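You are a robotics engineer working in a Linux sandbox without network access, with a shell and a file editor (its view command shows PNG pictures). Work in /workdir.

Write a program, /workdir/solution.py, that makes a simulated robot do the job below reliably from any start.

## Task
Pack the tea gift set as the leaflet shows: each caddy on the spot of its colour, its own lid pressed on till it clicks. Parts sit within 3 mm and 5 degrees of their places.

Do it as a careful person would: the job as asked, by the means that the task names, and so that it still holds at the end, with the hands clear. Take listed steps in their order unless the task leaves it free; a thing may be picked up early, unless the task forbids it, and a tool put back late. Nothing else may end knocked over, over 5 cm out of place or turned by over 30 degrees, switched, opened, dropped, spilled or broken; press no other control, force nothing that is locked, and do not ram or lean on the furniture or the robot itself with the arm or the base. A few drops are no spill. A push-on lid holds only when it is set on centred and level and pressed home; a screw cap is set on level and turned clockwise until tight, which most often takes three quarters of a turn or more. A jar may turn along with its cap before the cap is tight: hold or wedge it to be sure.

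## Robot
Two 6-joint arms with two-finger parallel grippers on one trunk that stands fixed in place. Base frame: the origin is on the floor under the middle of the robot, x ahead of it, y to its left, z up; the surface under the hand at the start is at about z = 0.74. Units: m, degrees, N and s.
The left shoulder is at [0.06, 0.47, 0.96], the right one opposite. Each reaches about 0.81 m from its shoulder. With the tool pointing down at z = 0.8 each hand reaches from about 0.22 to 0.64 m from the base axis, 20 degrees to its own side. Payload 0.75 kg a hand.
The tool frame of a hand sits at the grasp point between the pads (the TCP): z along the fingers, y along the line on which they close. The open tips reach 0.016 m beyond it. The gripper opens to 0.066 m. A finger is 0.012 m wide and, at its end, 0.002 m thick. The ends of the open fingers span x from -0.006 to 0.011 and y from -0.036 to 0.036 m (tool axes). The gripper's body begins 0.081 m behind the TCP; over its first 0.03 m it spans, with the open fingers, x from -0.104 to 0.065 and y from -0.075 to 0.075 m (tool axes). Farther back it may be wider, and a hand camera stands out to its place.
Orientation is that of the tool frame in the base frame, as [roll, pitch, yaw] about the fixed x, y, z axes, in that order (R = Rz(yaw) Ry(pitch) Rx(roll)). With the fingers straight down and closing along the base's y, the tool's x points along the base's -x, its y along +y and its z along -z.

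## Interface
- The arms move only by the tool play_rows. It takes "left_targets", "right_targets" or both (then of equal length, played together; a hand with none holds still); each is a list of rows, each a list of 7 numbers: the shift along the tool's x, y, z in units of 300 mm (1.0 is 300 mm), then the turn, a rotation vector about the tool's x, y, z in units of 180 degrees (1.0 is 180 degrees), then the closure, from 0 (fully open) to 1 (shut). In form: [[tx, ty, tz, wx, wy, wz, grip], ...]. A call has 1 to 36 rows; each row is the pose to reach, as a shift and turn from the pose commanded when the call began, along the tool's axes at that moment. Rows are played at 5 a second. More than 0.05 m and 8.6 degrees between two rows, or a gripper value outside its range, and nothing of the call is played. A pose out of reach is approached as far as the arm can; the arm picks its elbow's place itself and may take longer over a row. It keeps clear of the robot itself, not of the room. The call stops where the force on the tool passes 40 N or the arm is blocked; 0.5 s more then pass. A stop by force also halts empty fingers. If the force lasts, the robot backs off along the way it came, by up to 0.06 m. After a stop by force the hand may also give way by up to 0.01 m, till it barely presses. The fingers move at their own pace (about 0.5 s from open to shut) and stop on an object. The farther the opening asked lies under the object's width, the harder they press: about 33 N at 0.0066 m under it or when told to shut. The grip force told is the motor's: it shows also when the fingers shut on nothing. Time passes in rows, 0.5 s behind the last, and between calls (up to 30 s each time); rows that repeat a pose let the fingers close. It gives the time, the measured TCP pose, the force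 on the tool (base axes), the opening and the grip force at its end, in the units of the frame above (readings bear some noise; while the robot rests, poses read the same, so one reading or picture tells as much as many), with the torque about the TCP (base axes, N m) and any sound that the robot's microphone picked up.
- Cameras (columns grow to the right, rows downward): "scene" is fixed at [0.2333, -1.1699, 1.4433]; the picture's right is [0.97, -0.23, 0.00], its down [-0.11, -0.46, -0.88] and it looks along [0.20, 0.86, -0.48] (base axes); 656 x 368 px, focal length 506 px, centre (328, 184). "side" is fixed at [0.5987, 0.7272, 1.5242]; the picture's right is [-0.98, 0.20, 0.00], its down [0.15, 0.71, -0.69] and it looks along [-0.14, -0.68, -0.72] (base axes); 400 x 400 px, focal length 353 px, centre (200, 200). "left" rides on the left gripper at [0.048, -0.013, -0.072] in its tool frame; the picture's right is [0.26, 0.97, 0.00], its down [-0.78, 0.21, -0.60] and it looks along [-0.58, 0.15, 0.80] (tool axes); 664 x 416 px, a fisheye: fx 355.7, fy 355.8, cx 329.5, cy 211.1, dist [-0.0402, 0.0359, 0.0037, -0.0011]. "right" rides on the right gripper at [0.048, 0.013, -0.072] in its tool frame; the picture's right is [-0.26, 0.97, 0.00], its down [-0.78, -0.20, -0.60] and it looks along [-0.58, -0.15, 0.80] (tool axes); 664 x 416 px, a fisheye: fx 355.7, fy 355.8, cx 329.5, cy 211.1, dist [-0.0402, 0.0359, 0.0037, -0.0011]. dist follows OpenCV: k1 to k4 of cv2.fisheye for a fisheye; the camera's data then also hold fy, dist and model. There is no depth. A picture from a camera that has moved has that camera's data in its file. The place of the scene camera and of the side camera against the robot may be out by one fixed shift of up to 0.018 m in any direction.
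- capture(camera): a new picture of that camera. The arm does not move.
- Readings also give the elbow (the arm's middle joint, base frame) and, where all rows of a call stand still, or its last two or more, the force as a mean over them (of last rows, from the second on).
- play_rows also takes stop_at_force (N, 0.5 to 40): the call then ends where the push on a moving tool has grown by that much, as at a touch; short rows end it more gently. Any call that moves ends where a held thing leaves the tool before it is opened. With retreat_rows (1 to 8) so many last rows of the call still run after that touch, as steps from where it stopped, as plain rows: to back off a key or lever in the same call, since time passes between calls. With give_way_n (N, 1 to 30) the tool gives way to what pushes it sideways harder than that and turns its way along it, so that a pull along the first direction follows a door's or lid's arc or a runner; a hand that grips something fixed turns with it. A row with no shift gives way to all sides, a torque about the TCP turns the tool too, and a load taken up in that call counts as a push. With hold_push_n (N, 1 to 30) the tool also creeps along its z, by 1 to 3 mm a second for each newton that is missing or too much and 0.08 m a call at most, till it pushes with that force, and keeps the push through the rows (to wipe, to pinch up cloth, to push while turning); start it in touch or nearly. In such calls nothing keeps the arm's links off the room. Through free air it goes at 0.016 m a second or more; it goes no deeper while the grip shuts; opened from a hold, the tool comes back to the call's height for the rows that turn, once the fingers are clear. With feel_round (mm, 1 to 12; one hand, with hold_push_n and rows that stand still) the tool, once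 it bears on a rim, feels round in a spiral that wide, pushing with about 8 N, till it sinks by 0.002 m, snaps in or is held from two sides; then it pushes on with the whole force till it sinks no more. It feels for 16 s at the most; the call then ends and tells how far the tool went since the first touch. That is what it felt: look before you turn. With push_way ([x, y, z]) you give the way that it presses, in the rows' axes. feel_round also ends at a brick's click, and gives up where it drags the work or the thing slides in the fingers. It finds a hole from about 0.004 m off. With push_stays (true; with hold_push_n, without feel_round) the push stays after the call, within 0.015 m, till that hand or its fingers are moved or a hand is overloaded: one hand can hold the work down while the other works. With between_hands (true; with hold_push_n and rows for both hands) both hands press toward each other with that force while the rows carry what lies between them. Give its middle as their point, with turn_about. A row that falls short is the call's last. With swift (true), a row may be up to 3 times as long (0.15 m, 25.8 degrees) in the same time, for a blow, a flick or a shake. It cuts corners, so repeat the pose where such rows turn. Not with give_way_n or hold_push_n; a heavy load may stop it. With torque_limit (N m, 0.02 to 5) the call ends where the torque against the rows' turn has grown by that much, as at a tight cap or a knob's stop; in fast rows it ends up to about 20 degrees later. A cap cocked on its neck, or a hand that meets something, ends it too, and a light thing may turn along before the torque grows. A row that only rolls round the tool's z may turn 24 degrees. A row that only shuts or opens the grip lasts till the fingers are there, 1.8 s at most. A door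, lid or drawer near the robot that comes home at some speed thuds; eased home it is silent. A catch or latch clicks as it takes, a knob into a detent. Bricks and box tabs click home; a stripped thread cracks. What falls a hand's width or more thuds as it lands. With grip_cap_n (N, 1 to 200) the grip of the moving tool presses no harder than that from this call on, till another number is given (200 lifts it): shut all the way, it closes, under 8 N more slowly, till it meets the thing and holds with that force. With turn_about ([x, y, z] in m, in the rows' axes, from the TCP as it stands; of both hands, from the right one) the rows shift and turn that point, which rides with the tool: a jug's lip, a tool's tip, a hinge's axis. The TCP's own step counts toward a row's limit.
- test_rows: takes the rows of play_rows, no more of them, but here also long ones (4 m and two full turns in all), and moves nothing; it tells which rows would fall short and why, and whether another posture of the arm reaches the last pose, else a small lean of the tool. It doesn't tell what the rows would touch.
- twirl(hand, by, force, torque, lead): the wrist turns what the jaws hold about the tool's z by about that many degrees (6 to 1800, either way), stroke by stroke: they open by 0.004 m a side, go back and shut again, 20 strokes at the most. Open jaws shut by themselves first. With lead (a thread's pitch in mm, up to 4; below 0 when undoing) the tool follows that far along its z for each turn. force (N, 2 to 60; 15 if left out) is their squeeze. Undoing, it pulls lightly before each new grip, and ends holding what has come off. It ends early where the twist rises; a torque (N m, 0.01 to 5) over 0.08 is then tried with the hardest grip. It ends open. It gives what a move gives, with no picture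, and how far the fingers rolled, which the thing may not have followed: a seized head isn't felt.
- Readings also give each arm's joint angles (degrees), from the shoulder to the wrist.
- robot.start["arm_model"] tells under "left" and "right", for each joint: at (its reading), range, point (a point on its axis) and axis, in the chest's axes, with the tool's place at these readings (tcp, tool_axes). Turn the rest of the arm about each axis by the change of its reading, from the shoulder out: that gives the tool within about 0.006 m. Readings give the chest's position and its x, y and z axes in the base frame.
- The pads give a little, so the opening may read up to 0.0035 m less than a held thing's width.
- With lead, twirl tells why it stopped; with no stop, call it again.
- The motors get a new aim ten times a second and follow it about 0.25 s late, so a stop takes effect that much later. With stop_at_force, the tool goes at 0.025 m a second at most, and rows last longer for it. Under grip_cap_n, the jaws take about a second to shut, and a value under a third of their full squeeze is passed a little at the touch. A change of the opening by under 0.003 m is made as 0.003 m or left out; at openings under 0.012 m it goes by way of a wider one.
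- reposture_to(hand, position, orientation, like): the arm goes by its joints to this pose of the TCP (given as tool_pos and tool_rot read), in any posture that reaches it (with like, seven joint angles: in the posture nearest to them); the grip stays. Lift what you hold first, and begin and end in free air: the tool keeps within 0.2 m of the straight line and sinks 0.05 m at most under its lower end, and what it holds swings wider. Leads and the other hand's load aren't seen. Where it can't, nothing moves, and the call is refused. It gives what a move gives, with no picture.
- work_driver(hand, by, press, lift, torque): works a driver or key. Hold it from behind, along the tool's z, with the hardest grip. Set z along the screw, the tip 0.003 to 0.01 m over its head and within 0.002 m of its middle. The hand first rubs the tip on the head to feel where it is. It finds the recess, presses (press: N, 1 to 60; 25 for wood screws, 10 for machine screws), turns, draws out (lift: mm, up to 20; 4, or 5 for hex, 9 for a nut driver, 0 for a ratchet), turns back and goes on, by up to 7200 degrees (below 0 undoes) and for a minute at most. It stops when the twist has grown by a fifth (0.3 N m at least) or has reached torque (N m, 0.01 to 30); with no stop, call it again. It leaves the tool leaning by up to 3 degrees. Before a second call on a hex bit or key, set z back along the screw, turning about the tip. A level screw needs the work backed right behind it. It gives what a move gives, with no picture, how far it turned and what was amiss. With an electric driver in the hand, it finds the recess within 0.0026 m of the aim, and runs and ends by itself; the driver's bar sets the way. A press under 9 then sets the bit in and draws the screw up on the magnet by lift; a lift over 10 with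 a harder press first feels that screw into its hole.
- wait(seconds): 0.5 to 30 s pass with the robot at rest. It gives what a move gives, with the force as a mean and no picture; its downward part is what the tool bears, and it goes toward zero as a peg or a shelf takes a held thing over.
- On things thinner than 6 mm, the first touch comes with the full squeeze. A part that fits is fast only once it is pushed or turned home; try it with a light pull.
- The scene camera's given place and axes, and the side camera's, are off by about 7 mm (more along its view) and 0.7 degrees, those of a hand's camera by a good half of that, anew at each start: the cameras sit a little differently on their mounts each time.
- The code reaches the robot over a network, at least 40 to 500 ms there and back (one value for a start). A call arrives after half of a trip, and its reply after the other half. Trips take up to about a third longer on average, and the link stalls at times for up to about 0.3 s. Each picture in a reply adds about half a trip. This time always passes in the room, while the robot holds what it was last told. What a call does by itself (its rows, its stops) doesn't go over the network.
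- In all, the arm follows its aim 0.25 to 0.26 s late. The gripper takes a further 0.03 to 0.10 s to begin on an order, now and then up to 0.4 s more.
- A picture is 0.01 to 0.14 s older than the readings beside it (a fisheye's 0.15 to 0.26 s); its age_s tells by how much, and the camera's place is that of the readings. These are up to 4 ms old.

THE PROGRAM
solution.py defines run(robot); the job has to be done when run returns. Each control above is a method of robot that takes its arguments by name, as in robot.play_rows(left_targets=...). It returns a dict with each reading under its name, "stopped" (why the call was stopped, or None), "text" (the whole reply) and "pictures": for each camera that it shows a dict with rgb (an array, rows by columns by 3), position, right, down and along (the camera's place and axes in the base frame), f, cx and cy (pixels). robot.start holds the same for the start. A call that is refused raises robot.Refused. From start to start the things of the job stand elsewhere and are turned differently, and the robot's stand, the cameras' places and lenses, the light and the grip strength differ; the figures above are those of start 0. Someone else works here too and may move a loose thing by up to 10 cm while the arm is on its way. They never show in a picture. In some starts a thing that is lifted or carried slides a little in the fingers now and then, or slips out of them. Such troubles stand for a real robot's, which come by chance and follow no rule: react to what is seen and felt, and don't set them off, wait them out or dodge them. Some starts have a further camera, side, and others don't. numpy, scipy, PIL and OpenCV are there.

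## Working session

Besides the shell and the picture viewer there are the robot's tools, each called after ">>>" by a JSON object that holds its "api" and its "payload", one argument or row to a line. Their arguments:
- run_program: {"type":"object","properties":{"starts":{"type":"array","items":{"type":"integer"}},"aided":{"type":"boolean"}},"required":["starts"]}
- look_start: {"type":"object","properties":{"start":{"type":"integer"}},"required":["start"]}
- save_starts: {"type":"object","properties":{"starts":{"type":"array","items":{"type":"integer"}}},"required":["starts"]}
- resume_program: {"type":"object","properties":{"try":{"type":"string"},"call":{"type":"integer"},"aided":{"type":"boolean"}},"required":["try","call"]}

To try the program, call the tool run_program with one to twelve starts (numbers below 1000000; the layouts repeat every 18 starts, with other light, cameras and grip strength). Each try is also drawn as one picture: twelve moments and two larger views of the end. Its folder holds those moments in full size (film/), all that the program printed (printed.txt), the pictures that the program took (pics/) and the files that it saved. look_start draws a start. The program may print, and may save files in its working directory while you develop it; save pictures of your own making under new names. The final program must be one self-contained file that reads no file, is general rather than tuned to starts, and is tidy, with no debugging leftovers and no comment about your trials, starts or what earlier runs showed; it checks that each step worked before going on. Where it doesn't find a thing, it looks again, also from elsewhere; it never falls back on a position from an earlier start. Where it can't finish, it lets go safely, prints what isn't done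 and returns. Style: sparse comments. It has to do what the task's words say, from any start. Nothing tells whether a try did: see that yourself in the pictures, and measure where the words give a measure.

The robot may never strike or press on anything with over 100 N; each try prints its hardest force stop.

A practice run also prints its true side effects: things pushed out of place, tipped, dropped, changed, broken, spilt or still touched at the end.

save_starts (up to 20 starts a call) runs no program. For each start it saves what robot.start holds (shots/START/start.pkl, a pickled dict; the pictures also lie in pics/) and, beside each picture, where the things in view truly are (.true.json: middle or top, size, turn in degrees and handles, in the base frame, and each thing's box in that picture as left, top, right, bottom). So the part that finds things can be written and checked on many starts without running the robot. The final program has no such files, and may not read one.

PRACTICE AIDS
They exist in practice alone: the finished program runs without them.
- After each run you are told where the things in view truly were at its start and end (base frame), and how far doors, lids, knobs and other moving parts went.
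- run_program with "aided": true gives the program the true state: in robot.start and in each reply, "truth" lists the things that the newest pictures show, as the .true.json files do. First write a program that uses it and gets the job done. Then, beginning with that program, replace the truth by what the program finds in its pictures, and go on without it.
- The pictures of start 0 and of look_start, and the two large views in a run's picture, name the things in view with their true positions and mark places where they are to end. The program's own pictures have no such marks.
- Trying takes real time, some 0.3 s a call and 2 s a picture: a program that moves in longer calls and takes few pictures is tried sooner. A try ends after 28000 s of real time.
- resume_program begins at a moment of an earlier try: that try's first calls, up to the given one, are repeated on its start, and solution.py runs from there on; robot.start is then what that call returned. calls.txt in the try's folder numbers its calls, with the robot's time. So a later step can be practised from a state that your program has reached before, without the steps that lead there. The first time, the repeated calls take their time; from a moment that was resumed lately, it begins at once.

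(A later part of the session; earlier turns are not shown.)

View /workdir/v/r.png

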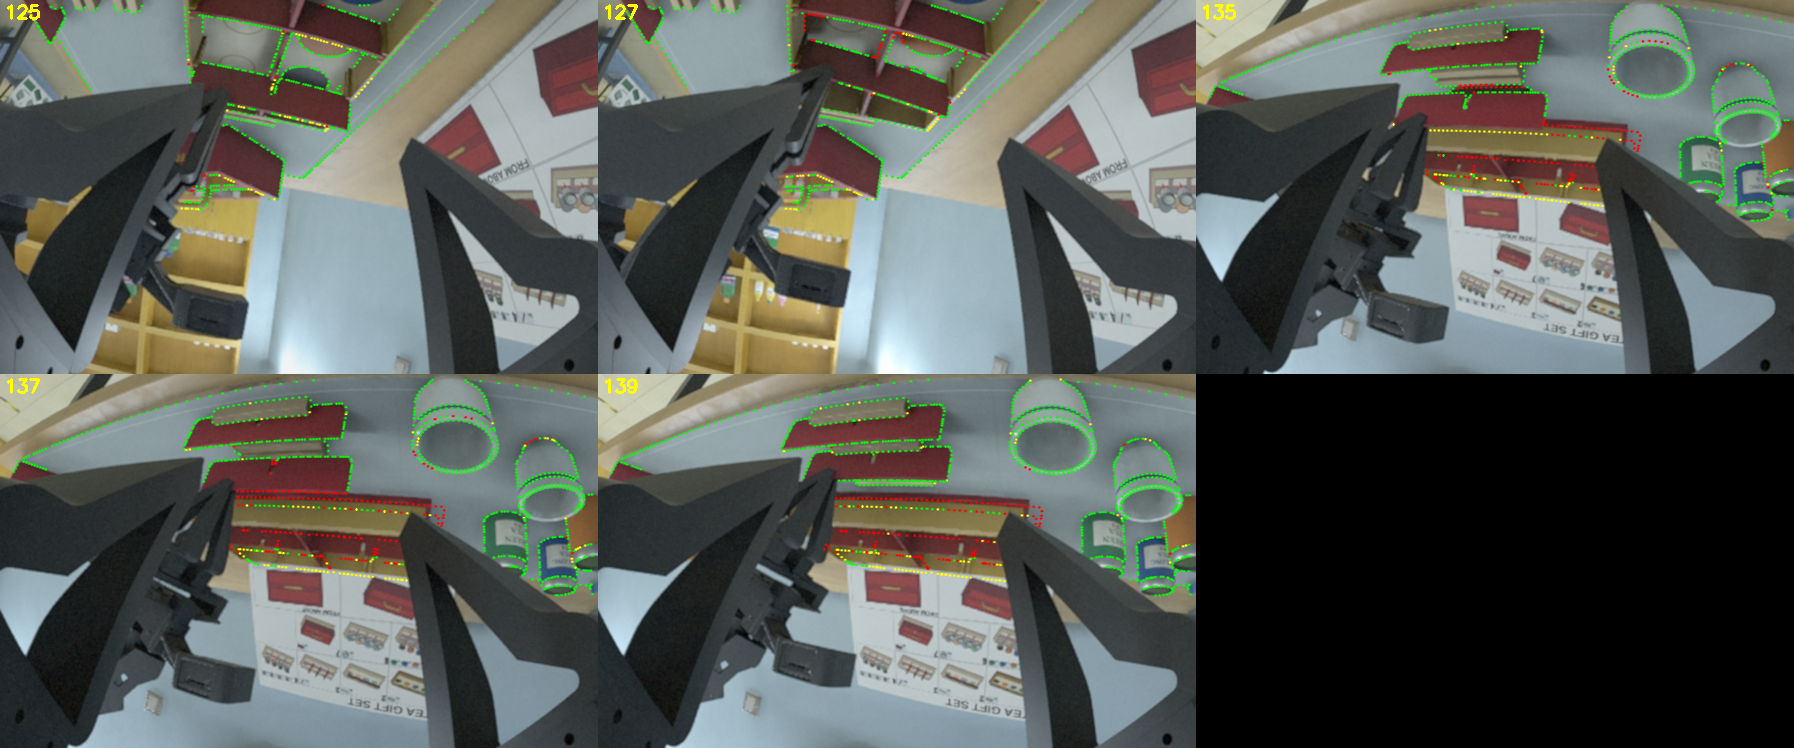

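```bash
cd /workdir; ls; wc -l src/*; cat mkall.sh; cat src/e_arm.py
```

```text
anch.pkl
ba.py
bak
cal0.py
cal2.pkl
close.pkl
cmds.py
dev.py
dims.pkl
ed.py
exp
mk.sh
mkall.sh
mod.py
mod2.py
mont.py
moves.pkl
old_vision.py
pic.py
pics
plant.py
replay.py
rp.py
runs
shots
snaps.py
solution.py
src
st.sh
start0
sv.py
t1.py
t10.py
t11.py
t12.py
t13.py
t14.py
t15.py
t16.py
t17.py
t18.py
t19.py
t2.py
t20.py
t21.py
t22.py
t23.py
t24.py
t25.py
t26.py
t27.py
t28.py
t29.py
t3.py
t30.py
t31.py
t32.py
t33.py
t34.py
t35.py
t36.py
t37.py
t38.py
t39.py
t4.py
t40.py
t41.py
t42.py
t43.py
t44.py
t45.py
t46.py
t47.py
t48.py
t49.py
t5.py
t6.py
t7.py
t8.py
t9.py
tones.pkl
tr.py
v
   102 src/a_geom.py
   154 src/b_shape.py
   236 src/c_vision.py
   129 src/d_models.py
   268 src/e_arm.py
   191 src/f_world.py
   149 src/g_search.py
   260 src/h_plan.py
   218 src/i_skills.py
   145 src/j_job.py
   281 src/k_hands.py
   182 src/old_vision.py
    28 src/p0_palette.py
  2343 total
#!/bin/bash
cd /workdir; ./mk.sh a_geom p0_palette b_shape c_vision d_models e_arm f_world g_search h_plan i_skills k_hands j_job "$@"

# ---------------------------------------------------------------- arms

LINKS = np.array([(0, 0, 0), (0.06, 0, 0.3), (0, 0, 0.3), (0, 0, 0), (0, 0, 0), (0, 0, 0.1997)])
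AXES = (2, 1, 1, 2, 1, 2)
LIMITS = np.array([(-120, 120), (-60, 66), (20, 160), (-150, 150), (10, 120), (-166, 166)]) * DEG
SPAN = 0.598
STIFFNESS = np.array([45.0, 265.0, 300.0, 15.0, 100.0, 15.0])
LAG = np.array([[0.12, 2.2, 0.92, 0.2, 0.25, 0.18], [-0.12, 0.33, 0.08, -0.2, -0.25, -0.18]]) * DEG
JITTER = np.array([0.05, 0.16, 0.1, 0.08, 0.12, 0.08]) * DEG
COMMAND_NOISE = np.array([0.6 * MM] * 3 + [0.1 * DEG] * 3)
RANDOM = np.random.default_rng(1)
OPEN = 0.066
PAD = np.array([4.3, 0, 12]) * MM


def chain(q):
    """Joint axes, points on them and the tool's pose, seen from the shoulder."""
    R, p, axes, points = np.eye(3), np.zeros(3), [], []
    for value, axis, link in zip(q, AXES, LINKS):
        axes.append(R[:, axis])
        points.append(p)
        R = R @ rot(value * np.eye(3)[axis])
        p = p + R @ link
    return np.array(axes), np.array(points), pose(p, R)


def jacobian(q, offset=(0, 0, 0)):
    axes, points, T = chain(q)
    return np.vstack([np.cross(axes, T[:3, 3] + offset - points).T, axes.T])


def scatter(q):
    """The covariance of where the joints come to rest for one and the same command."""
    back = np.linalg.pinv(jacobian(q), 1e-3) * COMMAND_NOISE
    return back @ back.T + np.diag(JITTER ** 2)


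def solve(T):
    """Elbow-up joint angles for a tool pose seen from the shoulder, and the wrist's distance."""
    wrist = T[:3, 3] - LINKS[5, 2] * T[:3, 2]
    upper, fore, crank = norm(LINKS[1]), LINKS[2, 2], math.atan2(LINKS[1, 0], LINKS[1, 2])
    span, yaw = norm(wrist), math.atan2(wrist[1], wrist[0])
    bend = math.acos(max(-1.0, min(1.0, (span ** 2 - upper ** 2 - fore ** 2) / (2 * upper * fore))))
    pitch = math.atan2(norm(wrist[:2]), wrist[2]) - math.atan2(fore * math.sin(bend), upper + fore * math.cos(bend))
    M = (rot([0, 0, yaw]) @ rot([0, pitch + bend, 0])).T @ T[:3, :3]
    return np.array([yaw, pitch - crank, bend + crank, math.atan2(M[1, 2], M[0, 2]),
                     math.acos(max(-1.0, min(1.0, M[2, 2]))), math.atan2(M[2, 1], -M[2, 0])]), span


def tool(azimuth, lean, roll=0.0):
    """Fingers pointing down, then leaned toward the azimuth; the camera is on the lower side."""
    return rot_z(azimuth) @ rot_y(-lean) @ np.diag([-1.0, 1.0, -1.0]) @ rot_z(roll)


def closure(opening):
    return float(np.clip((OPEN - opening) / OPEN, 0, 1))


def eased(count):
    u = np.arange(1, count + 1) / count
    return u - 0.6 * np.sin(2 * np.pi * u) / (2 * np.pi)


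class Arm:
    """One arm: its calibration, its hand, and motion that makes up for joint friction and sag."""

    def __init__(self, robot, side):
        self.robot, self.side = robot, side
        self.sign = sign = 1 if side == "left" else -1
        self.shoulder = np.array([0.06, 0.47 * sign, 0.96])
        right, along = unit([0.256 * sign, 0.9667, 0.0004]), unit([-0.5766, 0.1528 * sign, 0.8026])
        down = unit(np.cross(along, right))
        self.mount = pose([0.0482, -0.0128 * sign, -0.0716], np.column_stack([np.cross(down, along), down, along]))
        self.camera = self.mount.copy()
        self.offsets, self.base, self.flange = np.zeros(6), pose(self.shoulder), pose()
        self.lag = LAG.copy()
        self.held, self.grip, self.gain, self.sounds = None, 0.0, np.ones(3), ""
        self.low, self.span, self.bias = False, OPEN, np.zeros(3)
        self.read(robot.start)
        self.command, self.synced = chain(self.q - self.trail(self.q))[2], False

    def read(self, reply):
        R = Rotation.from_euler("xyz", reply[self.side + "_tool_rot"], degrees=True).as_matrix()
        self.width, self.force = reply[self.side + "_width"], np.array(reply[self.side + "_ft_force"])
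        self.reply = reply
        self.place(pose(reply[self.side + "_tool_pos"] + self.bias, R))

    def refine(self, reading):
        """Takes the finer reading that comes with a picture."""
        self.bias += 0.15 * np.clip(reading[:3, 3] - self.shoulder - chain(self.q)[2][:3, 3], -MM, MM)
        self.place(reading)

    def place(self, reading):
        self.q = solve(shifted(reading, -self.shoulder))[0]
        self.hand = Frame(self.true(self.q))
        if self.held:
            self.held.parent = self.hand

    def fingers(self):
        return [Frame(pose([0, sign * self.width / 2, 0]), self.hand, FINGERS[sign]) for sign in (-1, 1)]

    def body(self):
        elbow, wrist = apply(self.base, chain(self.q)[1][2:4])
        return [*self.fingers(), Frame(pose(), self.hand, PALM), Frame(pose(elbow, swing(UP, wrist - elbow)), None, FOREARM)]

    def holds(self):
        """Whether the fingers still stand on what they gripped."""
        return self.width > self.span - min(0.6 * self.span, 6 * MM) and self.reply[self.side + "_finger_force"] > 3

    def clicked(self):
        return "snap" in self.sounds or "click" in self.sounds

    def true(self, q):
        return self.base @ chain(q + self.offsets)[2] @ self.flange

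    def joints(self, T, margin=0.0):
        """Readings at which the hand truly is at T, or None where it can't be."""
        q, span = solve(inv(self.base) @ T @ inv(self.flange))
        q = q - self.offsets
        if span > SPAN - margin or np.any(q < LIMITS[:, 0]) or np.any(q > LIMITS[:, 1]):
            return None
        return q

    def sensitivity(self, q):
        """How the true hand pose changes with the joint offsets, the base and the flange."""
        T = self.true(q)
        return np.hstack([np.kron(np.eye(2), self.base[:3, :3]) @ jacobian(q + self.offsets),
                          carrying(T[:3, 3] - self.base[:3, 3]), np.kron(np.eye(2), T[:3, :3])])

    def correct(self, step):
        self.offsets = self.offsets + step[:6]
        self.base, self.flange = nudged(self.base, step[6:12]), nudged(self.flange, step[12:])

    def sync(self):
        """Makes the commanded pose known again."""
        T = chain(self.q - self.trail(self.q))[2]
        turn = Rotation.from_matrix(T[:3, :3]).as_euler("xyz", degrees=True)
        with contextlib.suppress(self.robot.Refused):
            self.read(self.robot.reposture_to(hand=self.side, position=(T[:3, 3] + self.shoulder).tolist(),
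                                              orientation=turn.tolist()))
            self.command, self.synced = T, True

    def play(self, aims):
        """Commands a sequence of joint angles; tells whether all of it was played."""
        poses, last = [], solve(self.command)[0]
        for aim in aims:
            step = gap(chain(aim)[2], chain(last)[2])
            count = math.ceil(max(norm(step[:3]) / 0.04, norm(step[3:]) / (7 * DEG), 0.5))
            poses += [chain(last + (aim - last) * (k + 1) / count)[2] for k in range(count)]
            last = aim
        for first in range(0, len(poses), 36):
            batch = poses[first:first + 36]
            steps = [inv(self.command) @ T for T in batch]
            rows = [[*map(float, S[:3, 3] / 0.3), *map(float, rotvec(S[:3, :3]) / np.pi), self.grip] for S in steps]
            try:
                self.read(self.robot.play_rows(**{self.side + "_targets": rows}))
            except self.robot.Refused:
                return False
            self.command = batch[-1]
            self.sounds += str(self.reply.get("heard", ""))
            if self.reply["stopped"]:
                self.command, self.synced = chain(self.q - self.trail(self.q))[2], False
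                return False
        return True

    def yielding(self, q, force, point):
        """How far the joints give when the tool presses with a force at a point of its frame."""
        return jacobian(q, chain(q)[2][:3, :3] @ point)[:3].T @ force / STIFFNESS

    def trail(self, q, way=np.zeros(6)):
        """How far the joints stay off their command after moving the given way."""
        lag = self.lag.mean(0) + way * (self.lag[1] - self.lag[0]) / 2
        lag[1] *= max(0.5, norm(chain(q)[1][3, :2]) / 0.52)
        if self.held:
            lag += self.yielding(q, -self.held.kind.weight * UP, self.held.T[:3, 3])
        return lag

    def relearn(self, aim, way):
        """Refines the friction of the joints that have just moved through free air."""
        moved = np.flatnonzero(way)
        miss, doubt = (self.q - aim - self.trail(self.q, way))[moved], np.diag(JITTER[moved] ** 2) / 2
        step = doubt @ np.linalg.solve(scatter(self.q)[np.ix_(moved, moved)] + doubt, np.clip(miss, -DEG, DEG))
        self.lag[:, moved] += step * (0.7 + 0.3 * np.outer([-1, 1], way[moved]))
        self.lag = np.clip(self.lag, LAG - 0.8 * DEG, LAG + 0.8 * DEG)

    def follow(self, path, free=True, hold=2):
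        """Leads the joints along a path, each commanded ahead by its friction."""
        at, way, aims = self.q.copy(), np.zeros(6), []
        for q in path:
            moves = np.abs(q - at) > 0.05 * DEG
            way, at = np.where(moves, np.sign(q - at), way), np.where(moves, q, at)
            aims.append(q - self.trail(q, way))
        done = self.play(aims + aims[-1:] * hold)
        if done and free:
            self.relearn(aims[-1], way)
        return done

    def line(self, start, end, step):
        """Joint angles along the straight way between two poses, or None where it leaves the reach."""
        way = gap(end, start)
        count = math.ceil(max(norm(way[:3]) / step, norm(way[3:]) / (5 * DEG), 0.5))
        path = [self.joints(nudged(start, way * u), -0.004) for u in eased(count)]
        return None if any(q is None for q in path) else path

    def move(self, T, step=0.02, **options):
        path = self.line(self.true(self.q), T, step)
        return path is not None and self.follow(path, **options)

    def marks(self):
        """The points of the hand's frame that have to be exact: the fingertips, or the foot of what they hold."""
        if not self.held:
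            return PAD[None]
        ends = [0] if self.held.kind.round else [-1, 1]
        return apply(self.held.T, np.outer(ends, [self.held.shape.high[0], 0, 0]))

    def miss(self, T):
        """How far the marks are from where they would be at T: across and up."""
        off = apply(self.hand.T, self.marks()) - apply(T, self.marks())
        return np.linalg.norm(off[:, :2], axis=1).max(), off[:, 2].mean()

    def nudge(self, T, upward):
        """One short row, aimed so that friction and noise most likely leave the marks at T; upward weighs their height."""
        start, goal = self.q, self.joints(T, -0.004)
        if goal is None:
            return False
        weights = np.vstack([*(jacobian(goal, T[:3, :3] @ mark)[:3] * [[1], [1], [upward]] for mark in self.marks()),
                             0.04 * jacobian(goal)[3:]]) / MM
        noise = RANDOM.multivariate_normal(np.zeros(6), scatter(goal), 64)
        low, high = self.trail(goal, np.ones(6)), self.trail(goal, -np.ones(6))
        aim = goal - self.trail(goal, np.clip((goal - start) / (0.3 * DEG), -1, 1))
        width = np.abs(high - low) / 3 + 0.1 * DEG
        for _ in range(6):
            aims = aim + width * RANDOM.normal(size=(100, 6))
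            pulls = aims[:, None] + np.vstack([noise, -noise])
            errors = np.square((np.clip(start, pulls + low, pulls + high) - goal) @ weights.T).sum(2)
            best = aims[np.argsort((errors / (errors + 1.5)).mean(1))[:14]]
            aim, width = best.mean(0), 1.2 * best.std(0)
        done = self.play([aim] * 3)
        if done:
            self.relearn(aim, np.sign(self.q - start) * (np.abs(self.q - start) > 0.2 * DEG))
        return done

    def settle(self, T, across, up):
        """Goes straight to T and corrects what is left over, till the marks are within so much across and up."""
        for _ in range(12):
            miss, turn = self.miss(T), norm(gap(self.hand.T, T)[3:]) / DEG
            if miss[0] < across and abs(miss[1]) < up and turn < 1.5:
                break
            if not (self.nudge(T, min(1, across / up)) if norm(miss) < 8 * MM else self.move(T, 0.012)):
                return False
        return True

    def press(self, T, force, point):
        """Goes straight to T and bears down there with a force, at a point of the tool's frame."""
        path = self.line(self.true(self.q), T, 0.005)
        if path is None:
            return False
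        give, rows = self.yielding(path[-1], -force * UP, point), math.ceil(force / 3)
        return self.follow(path + [path[-1] + give * (k + 1) / rows for k in range(rows)], free=False, hold=3)

    def rest(self):
        """Takes the load off the tool where it stands."""
        return self.follow([self.q], free=False)

    def jaws(self, opening):
        self.grip = closure(opening)
        return self.play([solve(self.command)[0]] * 3)
```

```bash
cd /workdir; cat src/k_hands.py
```

```text
# ---------------------------------------------------------------- picking and placing

def misplacement(thing, target):
    """How far a thing is from a place: across, in height at its highest end, and in degrees."""
    T = thing.world
    home = aligned(thing.kind, target.world, T)
    off = apply(T, thing.shape.middle) - apply(home, thing.shape.middle)
    size = thing.shape.high[:2]
    return norm(off[:2]), off[2] + np.abs(T[2, :2]) @ size * (not thing.kind.round), norm(gap(T, home)[3:]) / DEG


def pinched(kind, T):
    """A pose in the hand's frame after the closing fingers have centred the thing."""
    if kind in HOLDERS:
        grip, turn = PAD, swing(T[:3, 1], [0, np.sign(T[1, 1]), 0])
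        return pose(grip + turn @ (T[:3, 3] - grip) * [1, 0, 1], turn @ T[:3, :3])
    origin, axis = (T[:3, 3], T[:3, 2]) if kind.round else (apply(T, [0, 0, 0.1003]), T[:3, 0])
    grip, turn = origin + axis * (axis @ (PAD - origin)), swing(axis, axis * [1, 0, 1])
    return pose(grip * [1, 0, 1] + turn @ (T[:3, 3] - grip), turn @ T[:3, :3])


def slide_spread(thing, amount=1.0):
    """How a held thing may have slid and swung about the pads."""
    carry, stiff = carrying(thing.T[:3, 3] - PAD), 0.4 if thing.kind in HOLDERS else 1.5
    return amount ** 2 * carry @ spread(2, 0.3, 2, stiff, 4, stiff) @ carry.T


class Handler(Scout):
    """Picks things up and sets them down, watching them all the while."""

    def watch(self, arm, thing):
        """Looks at a loose thing; whatever has gone from its place is marked as lost."""
        self.loosen(thing, rest_spread(self, thing.kind, thing.T, 1.5 if thing.kind.round else 0.4) / 2)
        view = self.look(arm)
        if thing.share < 0.6:
            self.loosen(thing, rest_spread(self, thing.kind, thing.T, 8))
            self.learn(view)
        for other in self.things:
            near = other.kind in self.wanted and not other.packed and norm(other.centre - view.eye) < 0.25
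            other.lost |= near and other.expected > 60 and other.share < 0.15
        thing.lost = thing.share < 0.4
        must(not any(other.lost for other in self.things if other.expected or other is thing), "something has moved")

    def pick(self, thing, hop):
        arm, width, hold = hop.arm, hop.grip.width, inv(thing.T) @ hop.hand
        if thing.kind in HOLDERS and self.vantage(arm, thing):
            self.watch(arm, thing)
        top = apply(thing.T, thing.shape.skin(0.05))[:, 2].max()
        depth = (top - apply(hop.hand, TIP)[:, 2].min() + 5 * MM) / -hop.hand[2, 2]
        far = backed(hop.hand, min(depth + 0.03, 0.075))
        far[2, 3] += max(0.0, MAT_Z + 0.07 - apply(far, TIP)[:, 2].min())
        arm.grip = closure(OPEN if thing.kind.round else opening_for(width) + 0.015)
        self.travel(arm, reachable(arm, far))
        self.watch(arm, thing)
        self.confirm(arm, thing, hold, width)
        arm.grip, arm.low = closure(opening_for(width)), True
        must(arm.move(reachable(arm, backed(thing.T @ hold, min(depth, 0.05)))), "the approach was stopped")
        self.watch(arm, thing)
        self.confirm(arm, thing, hold, width)
        must(arm.settle(thing.T @ hold, 1.3 * MM, 1.5 * MM), "the approach was stopped")
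        must(norm(arm.miss(thing.T @ hold)) < 4 * MM, "the fingers met something")
        rise, thing.origin = rise_for(thing.kind, over_tray(self.tray, thing.centre[:2])), thing.T
        self.grasp(arm, thing, width)
        must(arm.move(reachable(arm, shifted(arm.hand.T, rise * UP)), 0.012), "the lift was stopped")
        arm.low = False
        self.check_hold(arm)

    def grasp(self, arm, thing, width):
        arm.jaws(width - 0.008)
        must(abs(arm.width - width) < min(7 * MM, 0.8 * width), f"the fingers missed the {thing.kind.name}")
        thing.T, thing.parent, thing.packed = pinched(thing.kind, inv(arm.hand.T) @ thing.T), arm.hand, False
        arm.held, arm.span = thing, arm.width
        self.reset(thing, slide_spread(thing, 0.4))

    def confirm(self, arm, thing, hold, width):
        """Makes sure that a planned grip still has room."""
        hand = thing.T @ hold
        room = Obstacles(self.standing(thing)).slack(hand, *hand_skin(opening_for(width)))
        must(arm.joints(hand) is not None and room > -1 * MM, f"the {thing.kind.name} needs another grip")

    def check_hold(self, arm):
        """Sees how the thing now sits in the fingers, also with the other hand's camera if that is at hand."""
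        thing, helper = arm.held, self.other(arm)
        must(arm.holds(), f"the {thing.kind.name} has slipped out")
        self.loosen(thing, slide_spread(thing, 0.15 if thing.kind.round else 0.3))
        for eye in [arm] * (thing.kind not in HOLDERS) + [helper] * (helper not in self.parked):
            view = self.look(eye)
            self.follow_tray(view)
            self.follow_slide(arm, view)
            must(thing.share > 0.25, f"the {thing.kind.name} isn't seen in the hand")

    def follow_tray(self, view):
        tray = self.tray
        if tray.expected > 60 and tray.share < 0.3 and norm(tray.centre - view.eye) < 0.3:
            self.jolt(6)
            self.learn(view)
            tray.lost = tray.share < 0.2
            must(not tray.lost, "the tray has moved")

    def follow_slide(self, arm, view):
        """A slide in the fingers is believed only if it fits the picture much better."""
        thing = arm.held
        starts = [thing.T]
        if thing.share < 0.6:
            view.weigh()
            slides = np.array([pose(PAD + [x, 0, z], rot_y(turn)) @ pose(-PAD) @ thing.T
                               for x, z in lattice((-0.02, -0.02), (0.021, 0.021), 0.004) for turn in range(-40, 41, 4)])
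            starts.append(slides[agreement([view], thing.shape, arm.hand.T @ slides).argmax()])
        for T in starts:
            slid = Thing(thing.kind, T, arm.hand)
            scene = [slid, *(other for other in self.scene(view) if other is not thing)]
            edges = fit([view], scene, {slid: 25}, [slid], slide_spread(slid, 2))[0][0]
            if edges.matched() > max(1.2 * thing.matched + 5, 0.55 * edges.expected):
                thing.T = slid.T
                self.reset(thing, slide_spread(thing, 0.5))
                self.learn(view)

    def over(self, arm, target, height):
        """The hand's pose that has its load at a height over the target."""
        thing = arm.held
        return shifted(aligned(thing.kind, target.world, thing.world), height * UP) @ inv(thing.T)

    def carry(self, arm, target, rise):
        """Brings the held thing over the target, in a stance from which it can be set down."""
        thing = arm.held
        for _ in range(3):
            obstacles = Obstacles(self.standing())
            hand = stance(arm, thing.kind, target.world, inv(thing.T), arm.width, rise, obstacles, 1.5 * MM)[1]
            must(hand is not None, f"the {thing.kind.name} can't be set down in this grip")
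            self.travel(arm, shifted(hand, rise * UP))
            if not thing.kind.round and arm.holds():
                self.vantage(self.other(arm), thing)
            self.check_hold(arm)
            hand = self.over(arm, target, 0)
            if arm.joints(hand) is not None and obstacles.slack(hand, *hand_skin(opening_for(arm.width))) > -2 * MM:
                return
        raise Trouble(f"the {thing.kind.name} keeps sliding")

    def line_up(self, arm, target, height, within):
        for slack in (1.3, 1.3, 1.5, 2):
            must(arm.settle(self.over(arm, target, height), within, 1.5 * MM), "the descent was stopped")
            self.check_hold(arm)
            if arm.miss(self.over(arm, target, height))[0] < slack * within:
                return
        raise Trouble(f"the {arm.held.kind.name} can't be lined up")

    def lowered(self, arm, target, height):
        """Like over, but keeping the fine turn of the wrist."""
        marks = arm.marks().mean(0)
        return shifted(arm.hand.T, apply(self.over(arm, target, height), marks) - apply(arm.hand.T, marks))

    def set_down(self, arm, target, within):
        """Brings the held thing to a hair over the target: once it touches, the soft arm can't steer it."""
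        must(arm.settle(self.over(arm, target, 1.5 * MM), within, 1.3 * MM), "the descent was stopped")

    def slot_in(self, arm, target, above, entered):
        thing = arm.held
        self.line_up(arm, target, above, 0.9 * MM)
        must(arm.move(self.lowered(arm, target, entered), 0.004, free=False), "the descent was stopped")
        self.jolt(0.4)
        self.check_hold(arm)
        must(misplacement(thing, target)[1] < entered + 6 * MM, f"the {thing.kind.name} doesn't go in")
        for force in (3, 4, 6):
            must(arm.press(self.over(arm, target, 0), force, thing.T[:3, 3]), "the descent was stopped")
            self.jolt(0.5)
            self.check_hold(arm)
            home = misplacement(thing, target)[1] < 3 * MM
            arm.rest()
            if home:
                return
        raise Trouble(f"the {thing.kind.name} jams")

    def press_on(self, arm, target):
        self.line_up(arm, target, 12.5 * MM, 0.8 * MM)
        lid, home = arm.held, self.lowered(arm, target, 0)
        arm.sounds = ""
        for force in (12, 20, 27):
            if arm.clicked() or not arm.press(home, force, lid.T[:3, 3]):
                break
        self.jolt(0.4)
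        must(arm.clicked(), f"the {lid.kind.name} doesn't click")
        arm.rest()

    def place(self, arm, target, final):
        kind = arm.held.kind
        self.carry(arm, target, rise_for(kind, final))
        arm.low = True
        if final and kind.family == "lid":
            self.press_on(arm, target)
        elif kind in HOLDERS:
            self.slot_in(arm, target, *((0.035, 0.022) if final else (0.016, 0.005)))
        elif final and kind is COVER:
            self.slot_in(arm, target, 0.037, 0.022)
        else:
            self.line_up(arm, target, 6 * MM, 2.5 * MM)
            self.set_down(arm, target, 0.7 * MM if final else 3 * MM)

    def deliver(self, arm, target, final):
        """Brings the held thing home on the target, trying again as long as it stays in the hand."""
        for _ in range(2):
            try:
                return self.place(arm, target, final)
            except Trouble:
                self.recover(arm)
                if not arm.held:
                    raise
        self.place(arm, target, final)

    def set_aside(self, arm):
        """Puts the held thing down where there is room, or else back where it was."""
        thing, obstacles = arm.held, Obstacles(self.standing())
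        targets = [thing.origin]
        if thing.kind.round:
            places = free_places(self, thing)[0]
            places = places[np.argsort(np.abs(np.linalg.norm(places - arm.shoulder, axis=1) - 0.47))][:40]
            targets = [pose(place) for place in places] + list(lying_poses(thing.kind, self, places[:6, :2])[::5])
        for T in targets:
            if stance(arm, thing.kind, T, inv(thing.T), arm.width, rise_for(thing.kind, False), obstacles)[1] is not None:
                self.deliver(arm, Frame(T), False)
                return self.release(arm, Frame(T))
        raise Trouble(f"the {thing.kind.name} can't be put down")

    def let_go(self, arm, target):
        thing, T = arm.held, arm.held.world
        arm.jaws(opening_for(arm.width + 2 * MM))
        thing.parent, arm.held = None, None
        thing.T = aligned(thing.kind, target.world, T)
        thing.T[:2, 3] = T[:2, 3]
        self.reset(thing, self.leeway(thing, 1.5 if tilt_of(T) < 45 else 5))

    def release(self, arm, target, within=np.inf):
        """Lets go and draws back; a thing that has come to stand off the target is shifted first."""
        thing, width = arm.held, arm.width + 1 * MM
        self.let_go(arm, target)
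        for _ in range(3 * (within < 1)):
            self.look(arm)
            if thing.share < 0.45 or misplacement(thing, target)[0] < within:
                break
            self.grasp(arm, thing, width)
            must(arm.move(shifted(arm.hand.T, 3 * MM * UP)), "the lift was stopped")
            self.set_down(arm, target, 0.6 * MM)
            self.let_go(arm, target)
            within += 0.2 * MM
        self.withdraw(arm)
        self.jolt(0.3)
        for eye in (arm, self.other(arm)):
            if eye not in self.parked:
                self.look(eye)

    def leeway(self, thing, across):
        """How far a thing may be from where it was let go; one that goes into slots may also have stuck."""
        if thing.kind.round:
            return rest_spread(self, thing.kind, thing.T, across)
        return spread(across, across, *[1.3 * across] * 3, 1)

    def withdraw(self, arm):
        must(arm.move(reachable(arm, backed(arm.hand.T, 0.05)), 0.012), "the hand can't draw back")
        arm.low = False

    def recover(self, arm):
        """After a trouble: gives up a lost load, and gets the hand and what it holds into free air."""
        if arm.held and not arm.holds():
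            thing, arm.held = arm.held, None
            thing.T, thing.parent, thing.lost = thing.world, None, True
        if arm.low and arm.held:
            arm.move(reachable(arm, shifted(arm.hand.T, 0.035 * UP)), 0.012, free=False)
        elif arm.low:
            arm.jaws(min(OPEN, arm.width + 0.016))
            self.withdraw(arm)
        arm.low = False
        if self.tray.lost:
            self.find_tray(min(self.arms, key=lambda eye: bool(eye.held)))

    def tidy(self):
        """Gets both hands empty and into free air."""
        for arm in self.arms:
            self.recover(arm)
            if arm.held:
                self.set_aside(arm)
```

```bash
cd /workdir; cat src/j_job.py
```

```text
# ---------------------------------------------------------------- the job

ALLOWED = 2.2 * MM


class Place(Frame):
    """Where a thing of a kind belongs, and the thing that was packed there."""

    def __init__(self, kind, parent, x, y, z, yaw=0):
        super().__init__(pose(np.multiply([x, y, z], MM), rot_z(yaw)), parent)
        self.kind, self.thing, self.failures = kind, None, 0

    @property
    def filled(self):
        return self.thing is not None and self.thing.packed is self


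class Packer(Handler):
    def __init__(self, robot):
        super().__init__(robot)
        self.steps = []

    def read_tray(self):
        """Lays out the leaflet's steps, each a list of places."""
        rows = [(1.5 - k) * PITCH for k in range(4)]
        caddies = [Place(CADDIES[colour], self.tray, ROW, y, FLOOR) for colour, y in zip(self.colours, rows)]
        self.steps = [[Place(LONG, self.tray, 0, 0, FLOOR, 90)],
                      [Place(SHORT, self.tray, 0, y, FLOOR) for y in (-PITCH, 0, PITCH)],
                      caddies,
                      [Place(LIDS[place.kind.colour], place, 0, 0, 47.5) for place in caddies],
                      [Place(CUP, self.tray, -ROW, y, FLOOR) for y in rows[::-1]],
                      [Place(COVER, self.tray, 0, 0, FLOOR, 90)]]

    def unfilled(self):
        return [place for step in self.steps for place in step if not place.filled]

    def sits(self, thing, place):
        """Whether the thing is in its place; where that is in doubt, it is looked at again."""
        eyes = sorted(self.arms, key=lambda arm: norm(arm.shoulder - thing.centre))
        for eye in (None, *eyes):
            if eye and self.vantage(eye, thing):
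                self.loosen(thing, self.leeway(thing, 3))
                self.look(eye)
            _, up, turn = misplacement(thing, place)
            if thing.share > 0.45 and abs(up) < 3 * MM and turn < 4:
                self.level(thing, place.world[2, 3])
                if misplacement(thing, place)[0] < ALLOWED:
                    return True
        thing.lost = thing.share < 0.3
        return False

    def audit(self):
        """Looks the packed things over; one that has left its place is loose again."""
        places = [place for step in self.steps for place in step if place.filled and place.thing in self.things]
        doubtful = set()
        for eye in self.arms:
            if places and self.vantage(eye, self.tray):
                self.jolt(0.5)
                self.follow_tray(self.look(eye))
                doubtful |= {place for place in places if place.thing.expected > 25 and place.thing.share < 0.3}
        for place in places:
            if place in doubtful or misplacement(place.thing, place)[0] > ALLOWED:
                place.thing.expected = place.thing.matched = 0
                place.thing.packed = self.sits(place.thing, place) and place

    def close(self, arm, spot):
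        """The held lid has clicked onto the spot's caddy: from now on they are one thing."""
        lid, caddy = arm.held, spot.thing
        self.things.remove(lid)
        self.wanted.update({lid.kind: 0, caddy.kind: 0, CLOSED[lid.kind.colour]: 1})
        caddy.kind = spot.kind = CLOSED[lid.kind.colour]
        caddy.T = inv(arm.hand.T) @ pose([*lid.world[:2, 3], caddy.T[2, 3]])
        caddy.shape, caddy.parent, caddy.packed, arm.held = caddy.kind.shape, arm.hand, False, caddy

    def fetch(self, place):
        """Brings a thing home on the place, by way of others where the grip has to change; gives the arm."""
        kind = place.kind
        target = Frame(pose(place.T[:3, 3]), place.parent.thing) if kind.family == "lid" else place
        for _ in range(5):
            if any(thing.lost for thing in self.things) or kind in self.missing():
                self.search()
            loose = [thing for thing in self.things if thing.kind is kind and not (thing.packed or thing.lost)]
            must(loose, f"the {kind.name} is not to be seen")
            for thing in sorted(loose, key=lambda thing: norm(thing.T[:3, 3] - target.world[:3, 3])):
                hop = route(self, thing, target.world, lambda: RANDOM.uniform(0, 0.2 * place.failures))
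                if hop:
                    break
            must(hop, f"there is no way to pack the {kind.name}")
            self.pick(thing, hop)
            self.deliver(hop.arm, target if hop.final else Frame(hop.target), hop.final)
            if hop.final:
                return hop.arm
            self.release(hop.arm, Frame(hop.target))
        raise Trouble(f"the {kind.name} doesn't get to its place")

    def pack(self, place):
        arm, kind = self.fetch(place), place.kind
        place.thing = arm.held
        if kind.family == "lid":
            place.thing.packed, place = place, place.parent
            self.close(arm, place)
        self.release(arm, place, 1.7 * MM if kind.family == "lid" else 1.2 * MM if kind.round else np.inf)
        place.thing.packed = self.sits(place.thing, place) and place
        must(place.filled, f"the {place.kind.name} doesn't sit in its place")

    def work(self):
        self.survey()
        self.read_tray()
        sure = True
        while self.unfilled():
            step = next(step for step in self.steps if not all(place.filled for place in step))
            # The place farthest from both shoulders is hardest to reach past its neighbours, so it comes first.
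            place = min((place for place in step if not place.filled),
                        key=lambda place: (place.failures // 3, abs(place.world[1, 3])))
            try:
                self.tidy()
                if not sure:
                    self.audit()
                    sure = True
                    continue
                self.pack(place)
                sure = [place.kind for place in self.unfilled()] != [COVER]
            except Trouble:
                place.failures, sure = place.failures + 1, False
                if place.failures > 7:
                    raise

    def finish(self):
        try:
            self.tidy()
            for arm in self.arms:
                self.park(arm)
        except Trouble as trouble:
            print("The hands may not be clear:", trouble)


def run(robot):
    packer = Packer(robot)
    try:
        packer.work()
    except Trouble as trouble:
        print(f"Stopped, as {trouble}. Not packed:", ", ".join(p.kind.name for p in packer.unfilled()) or "anything")
    packer.finish()
```

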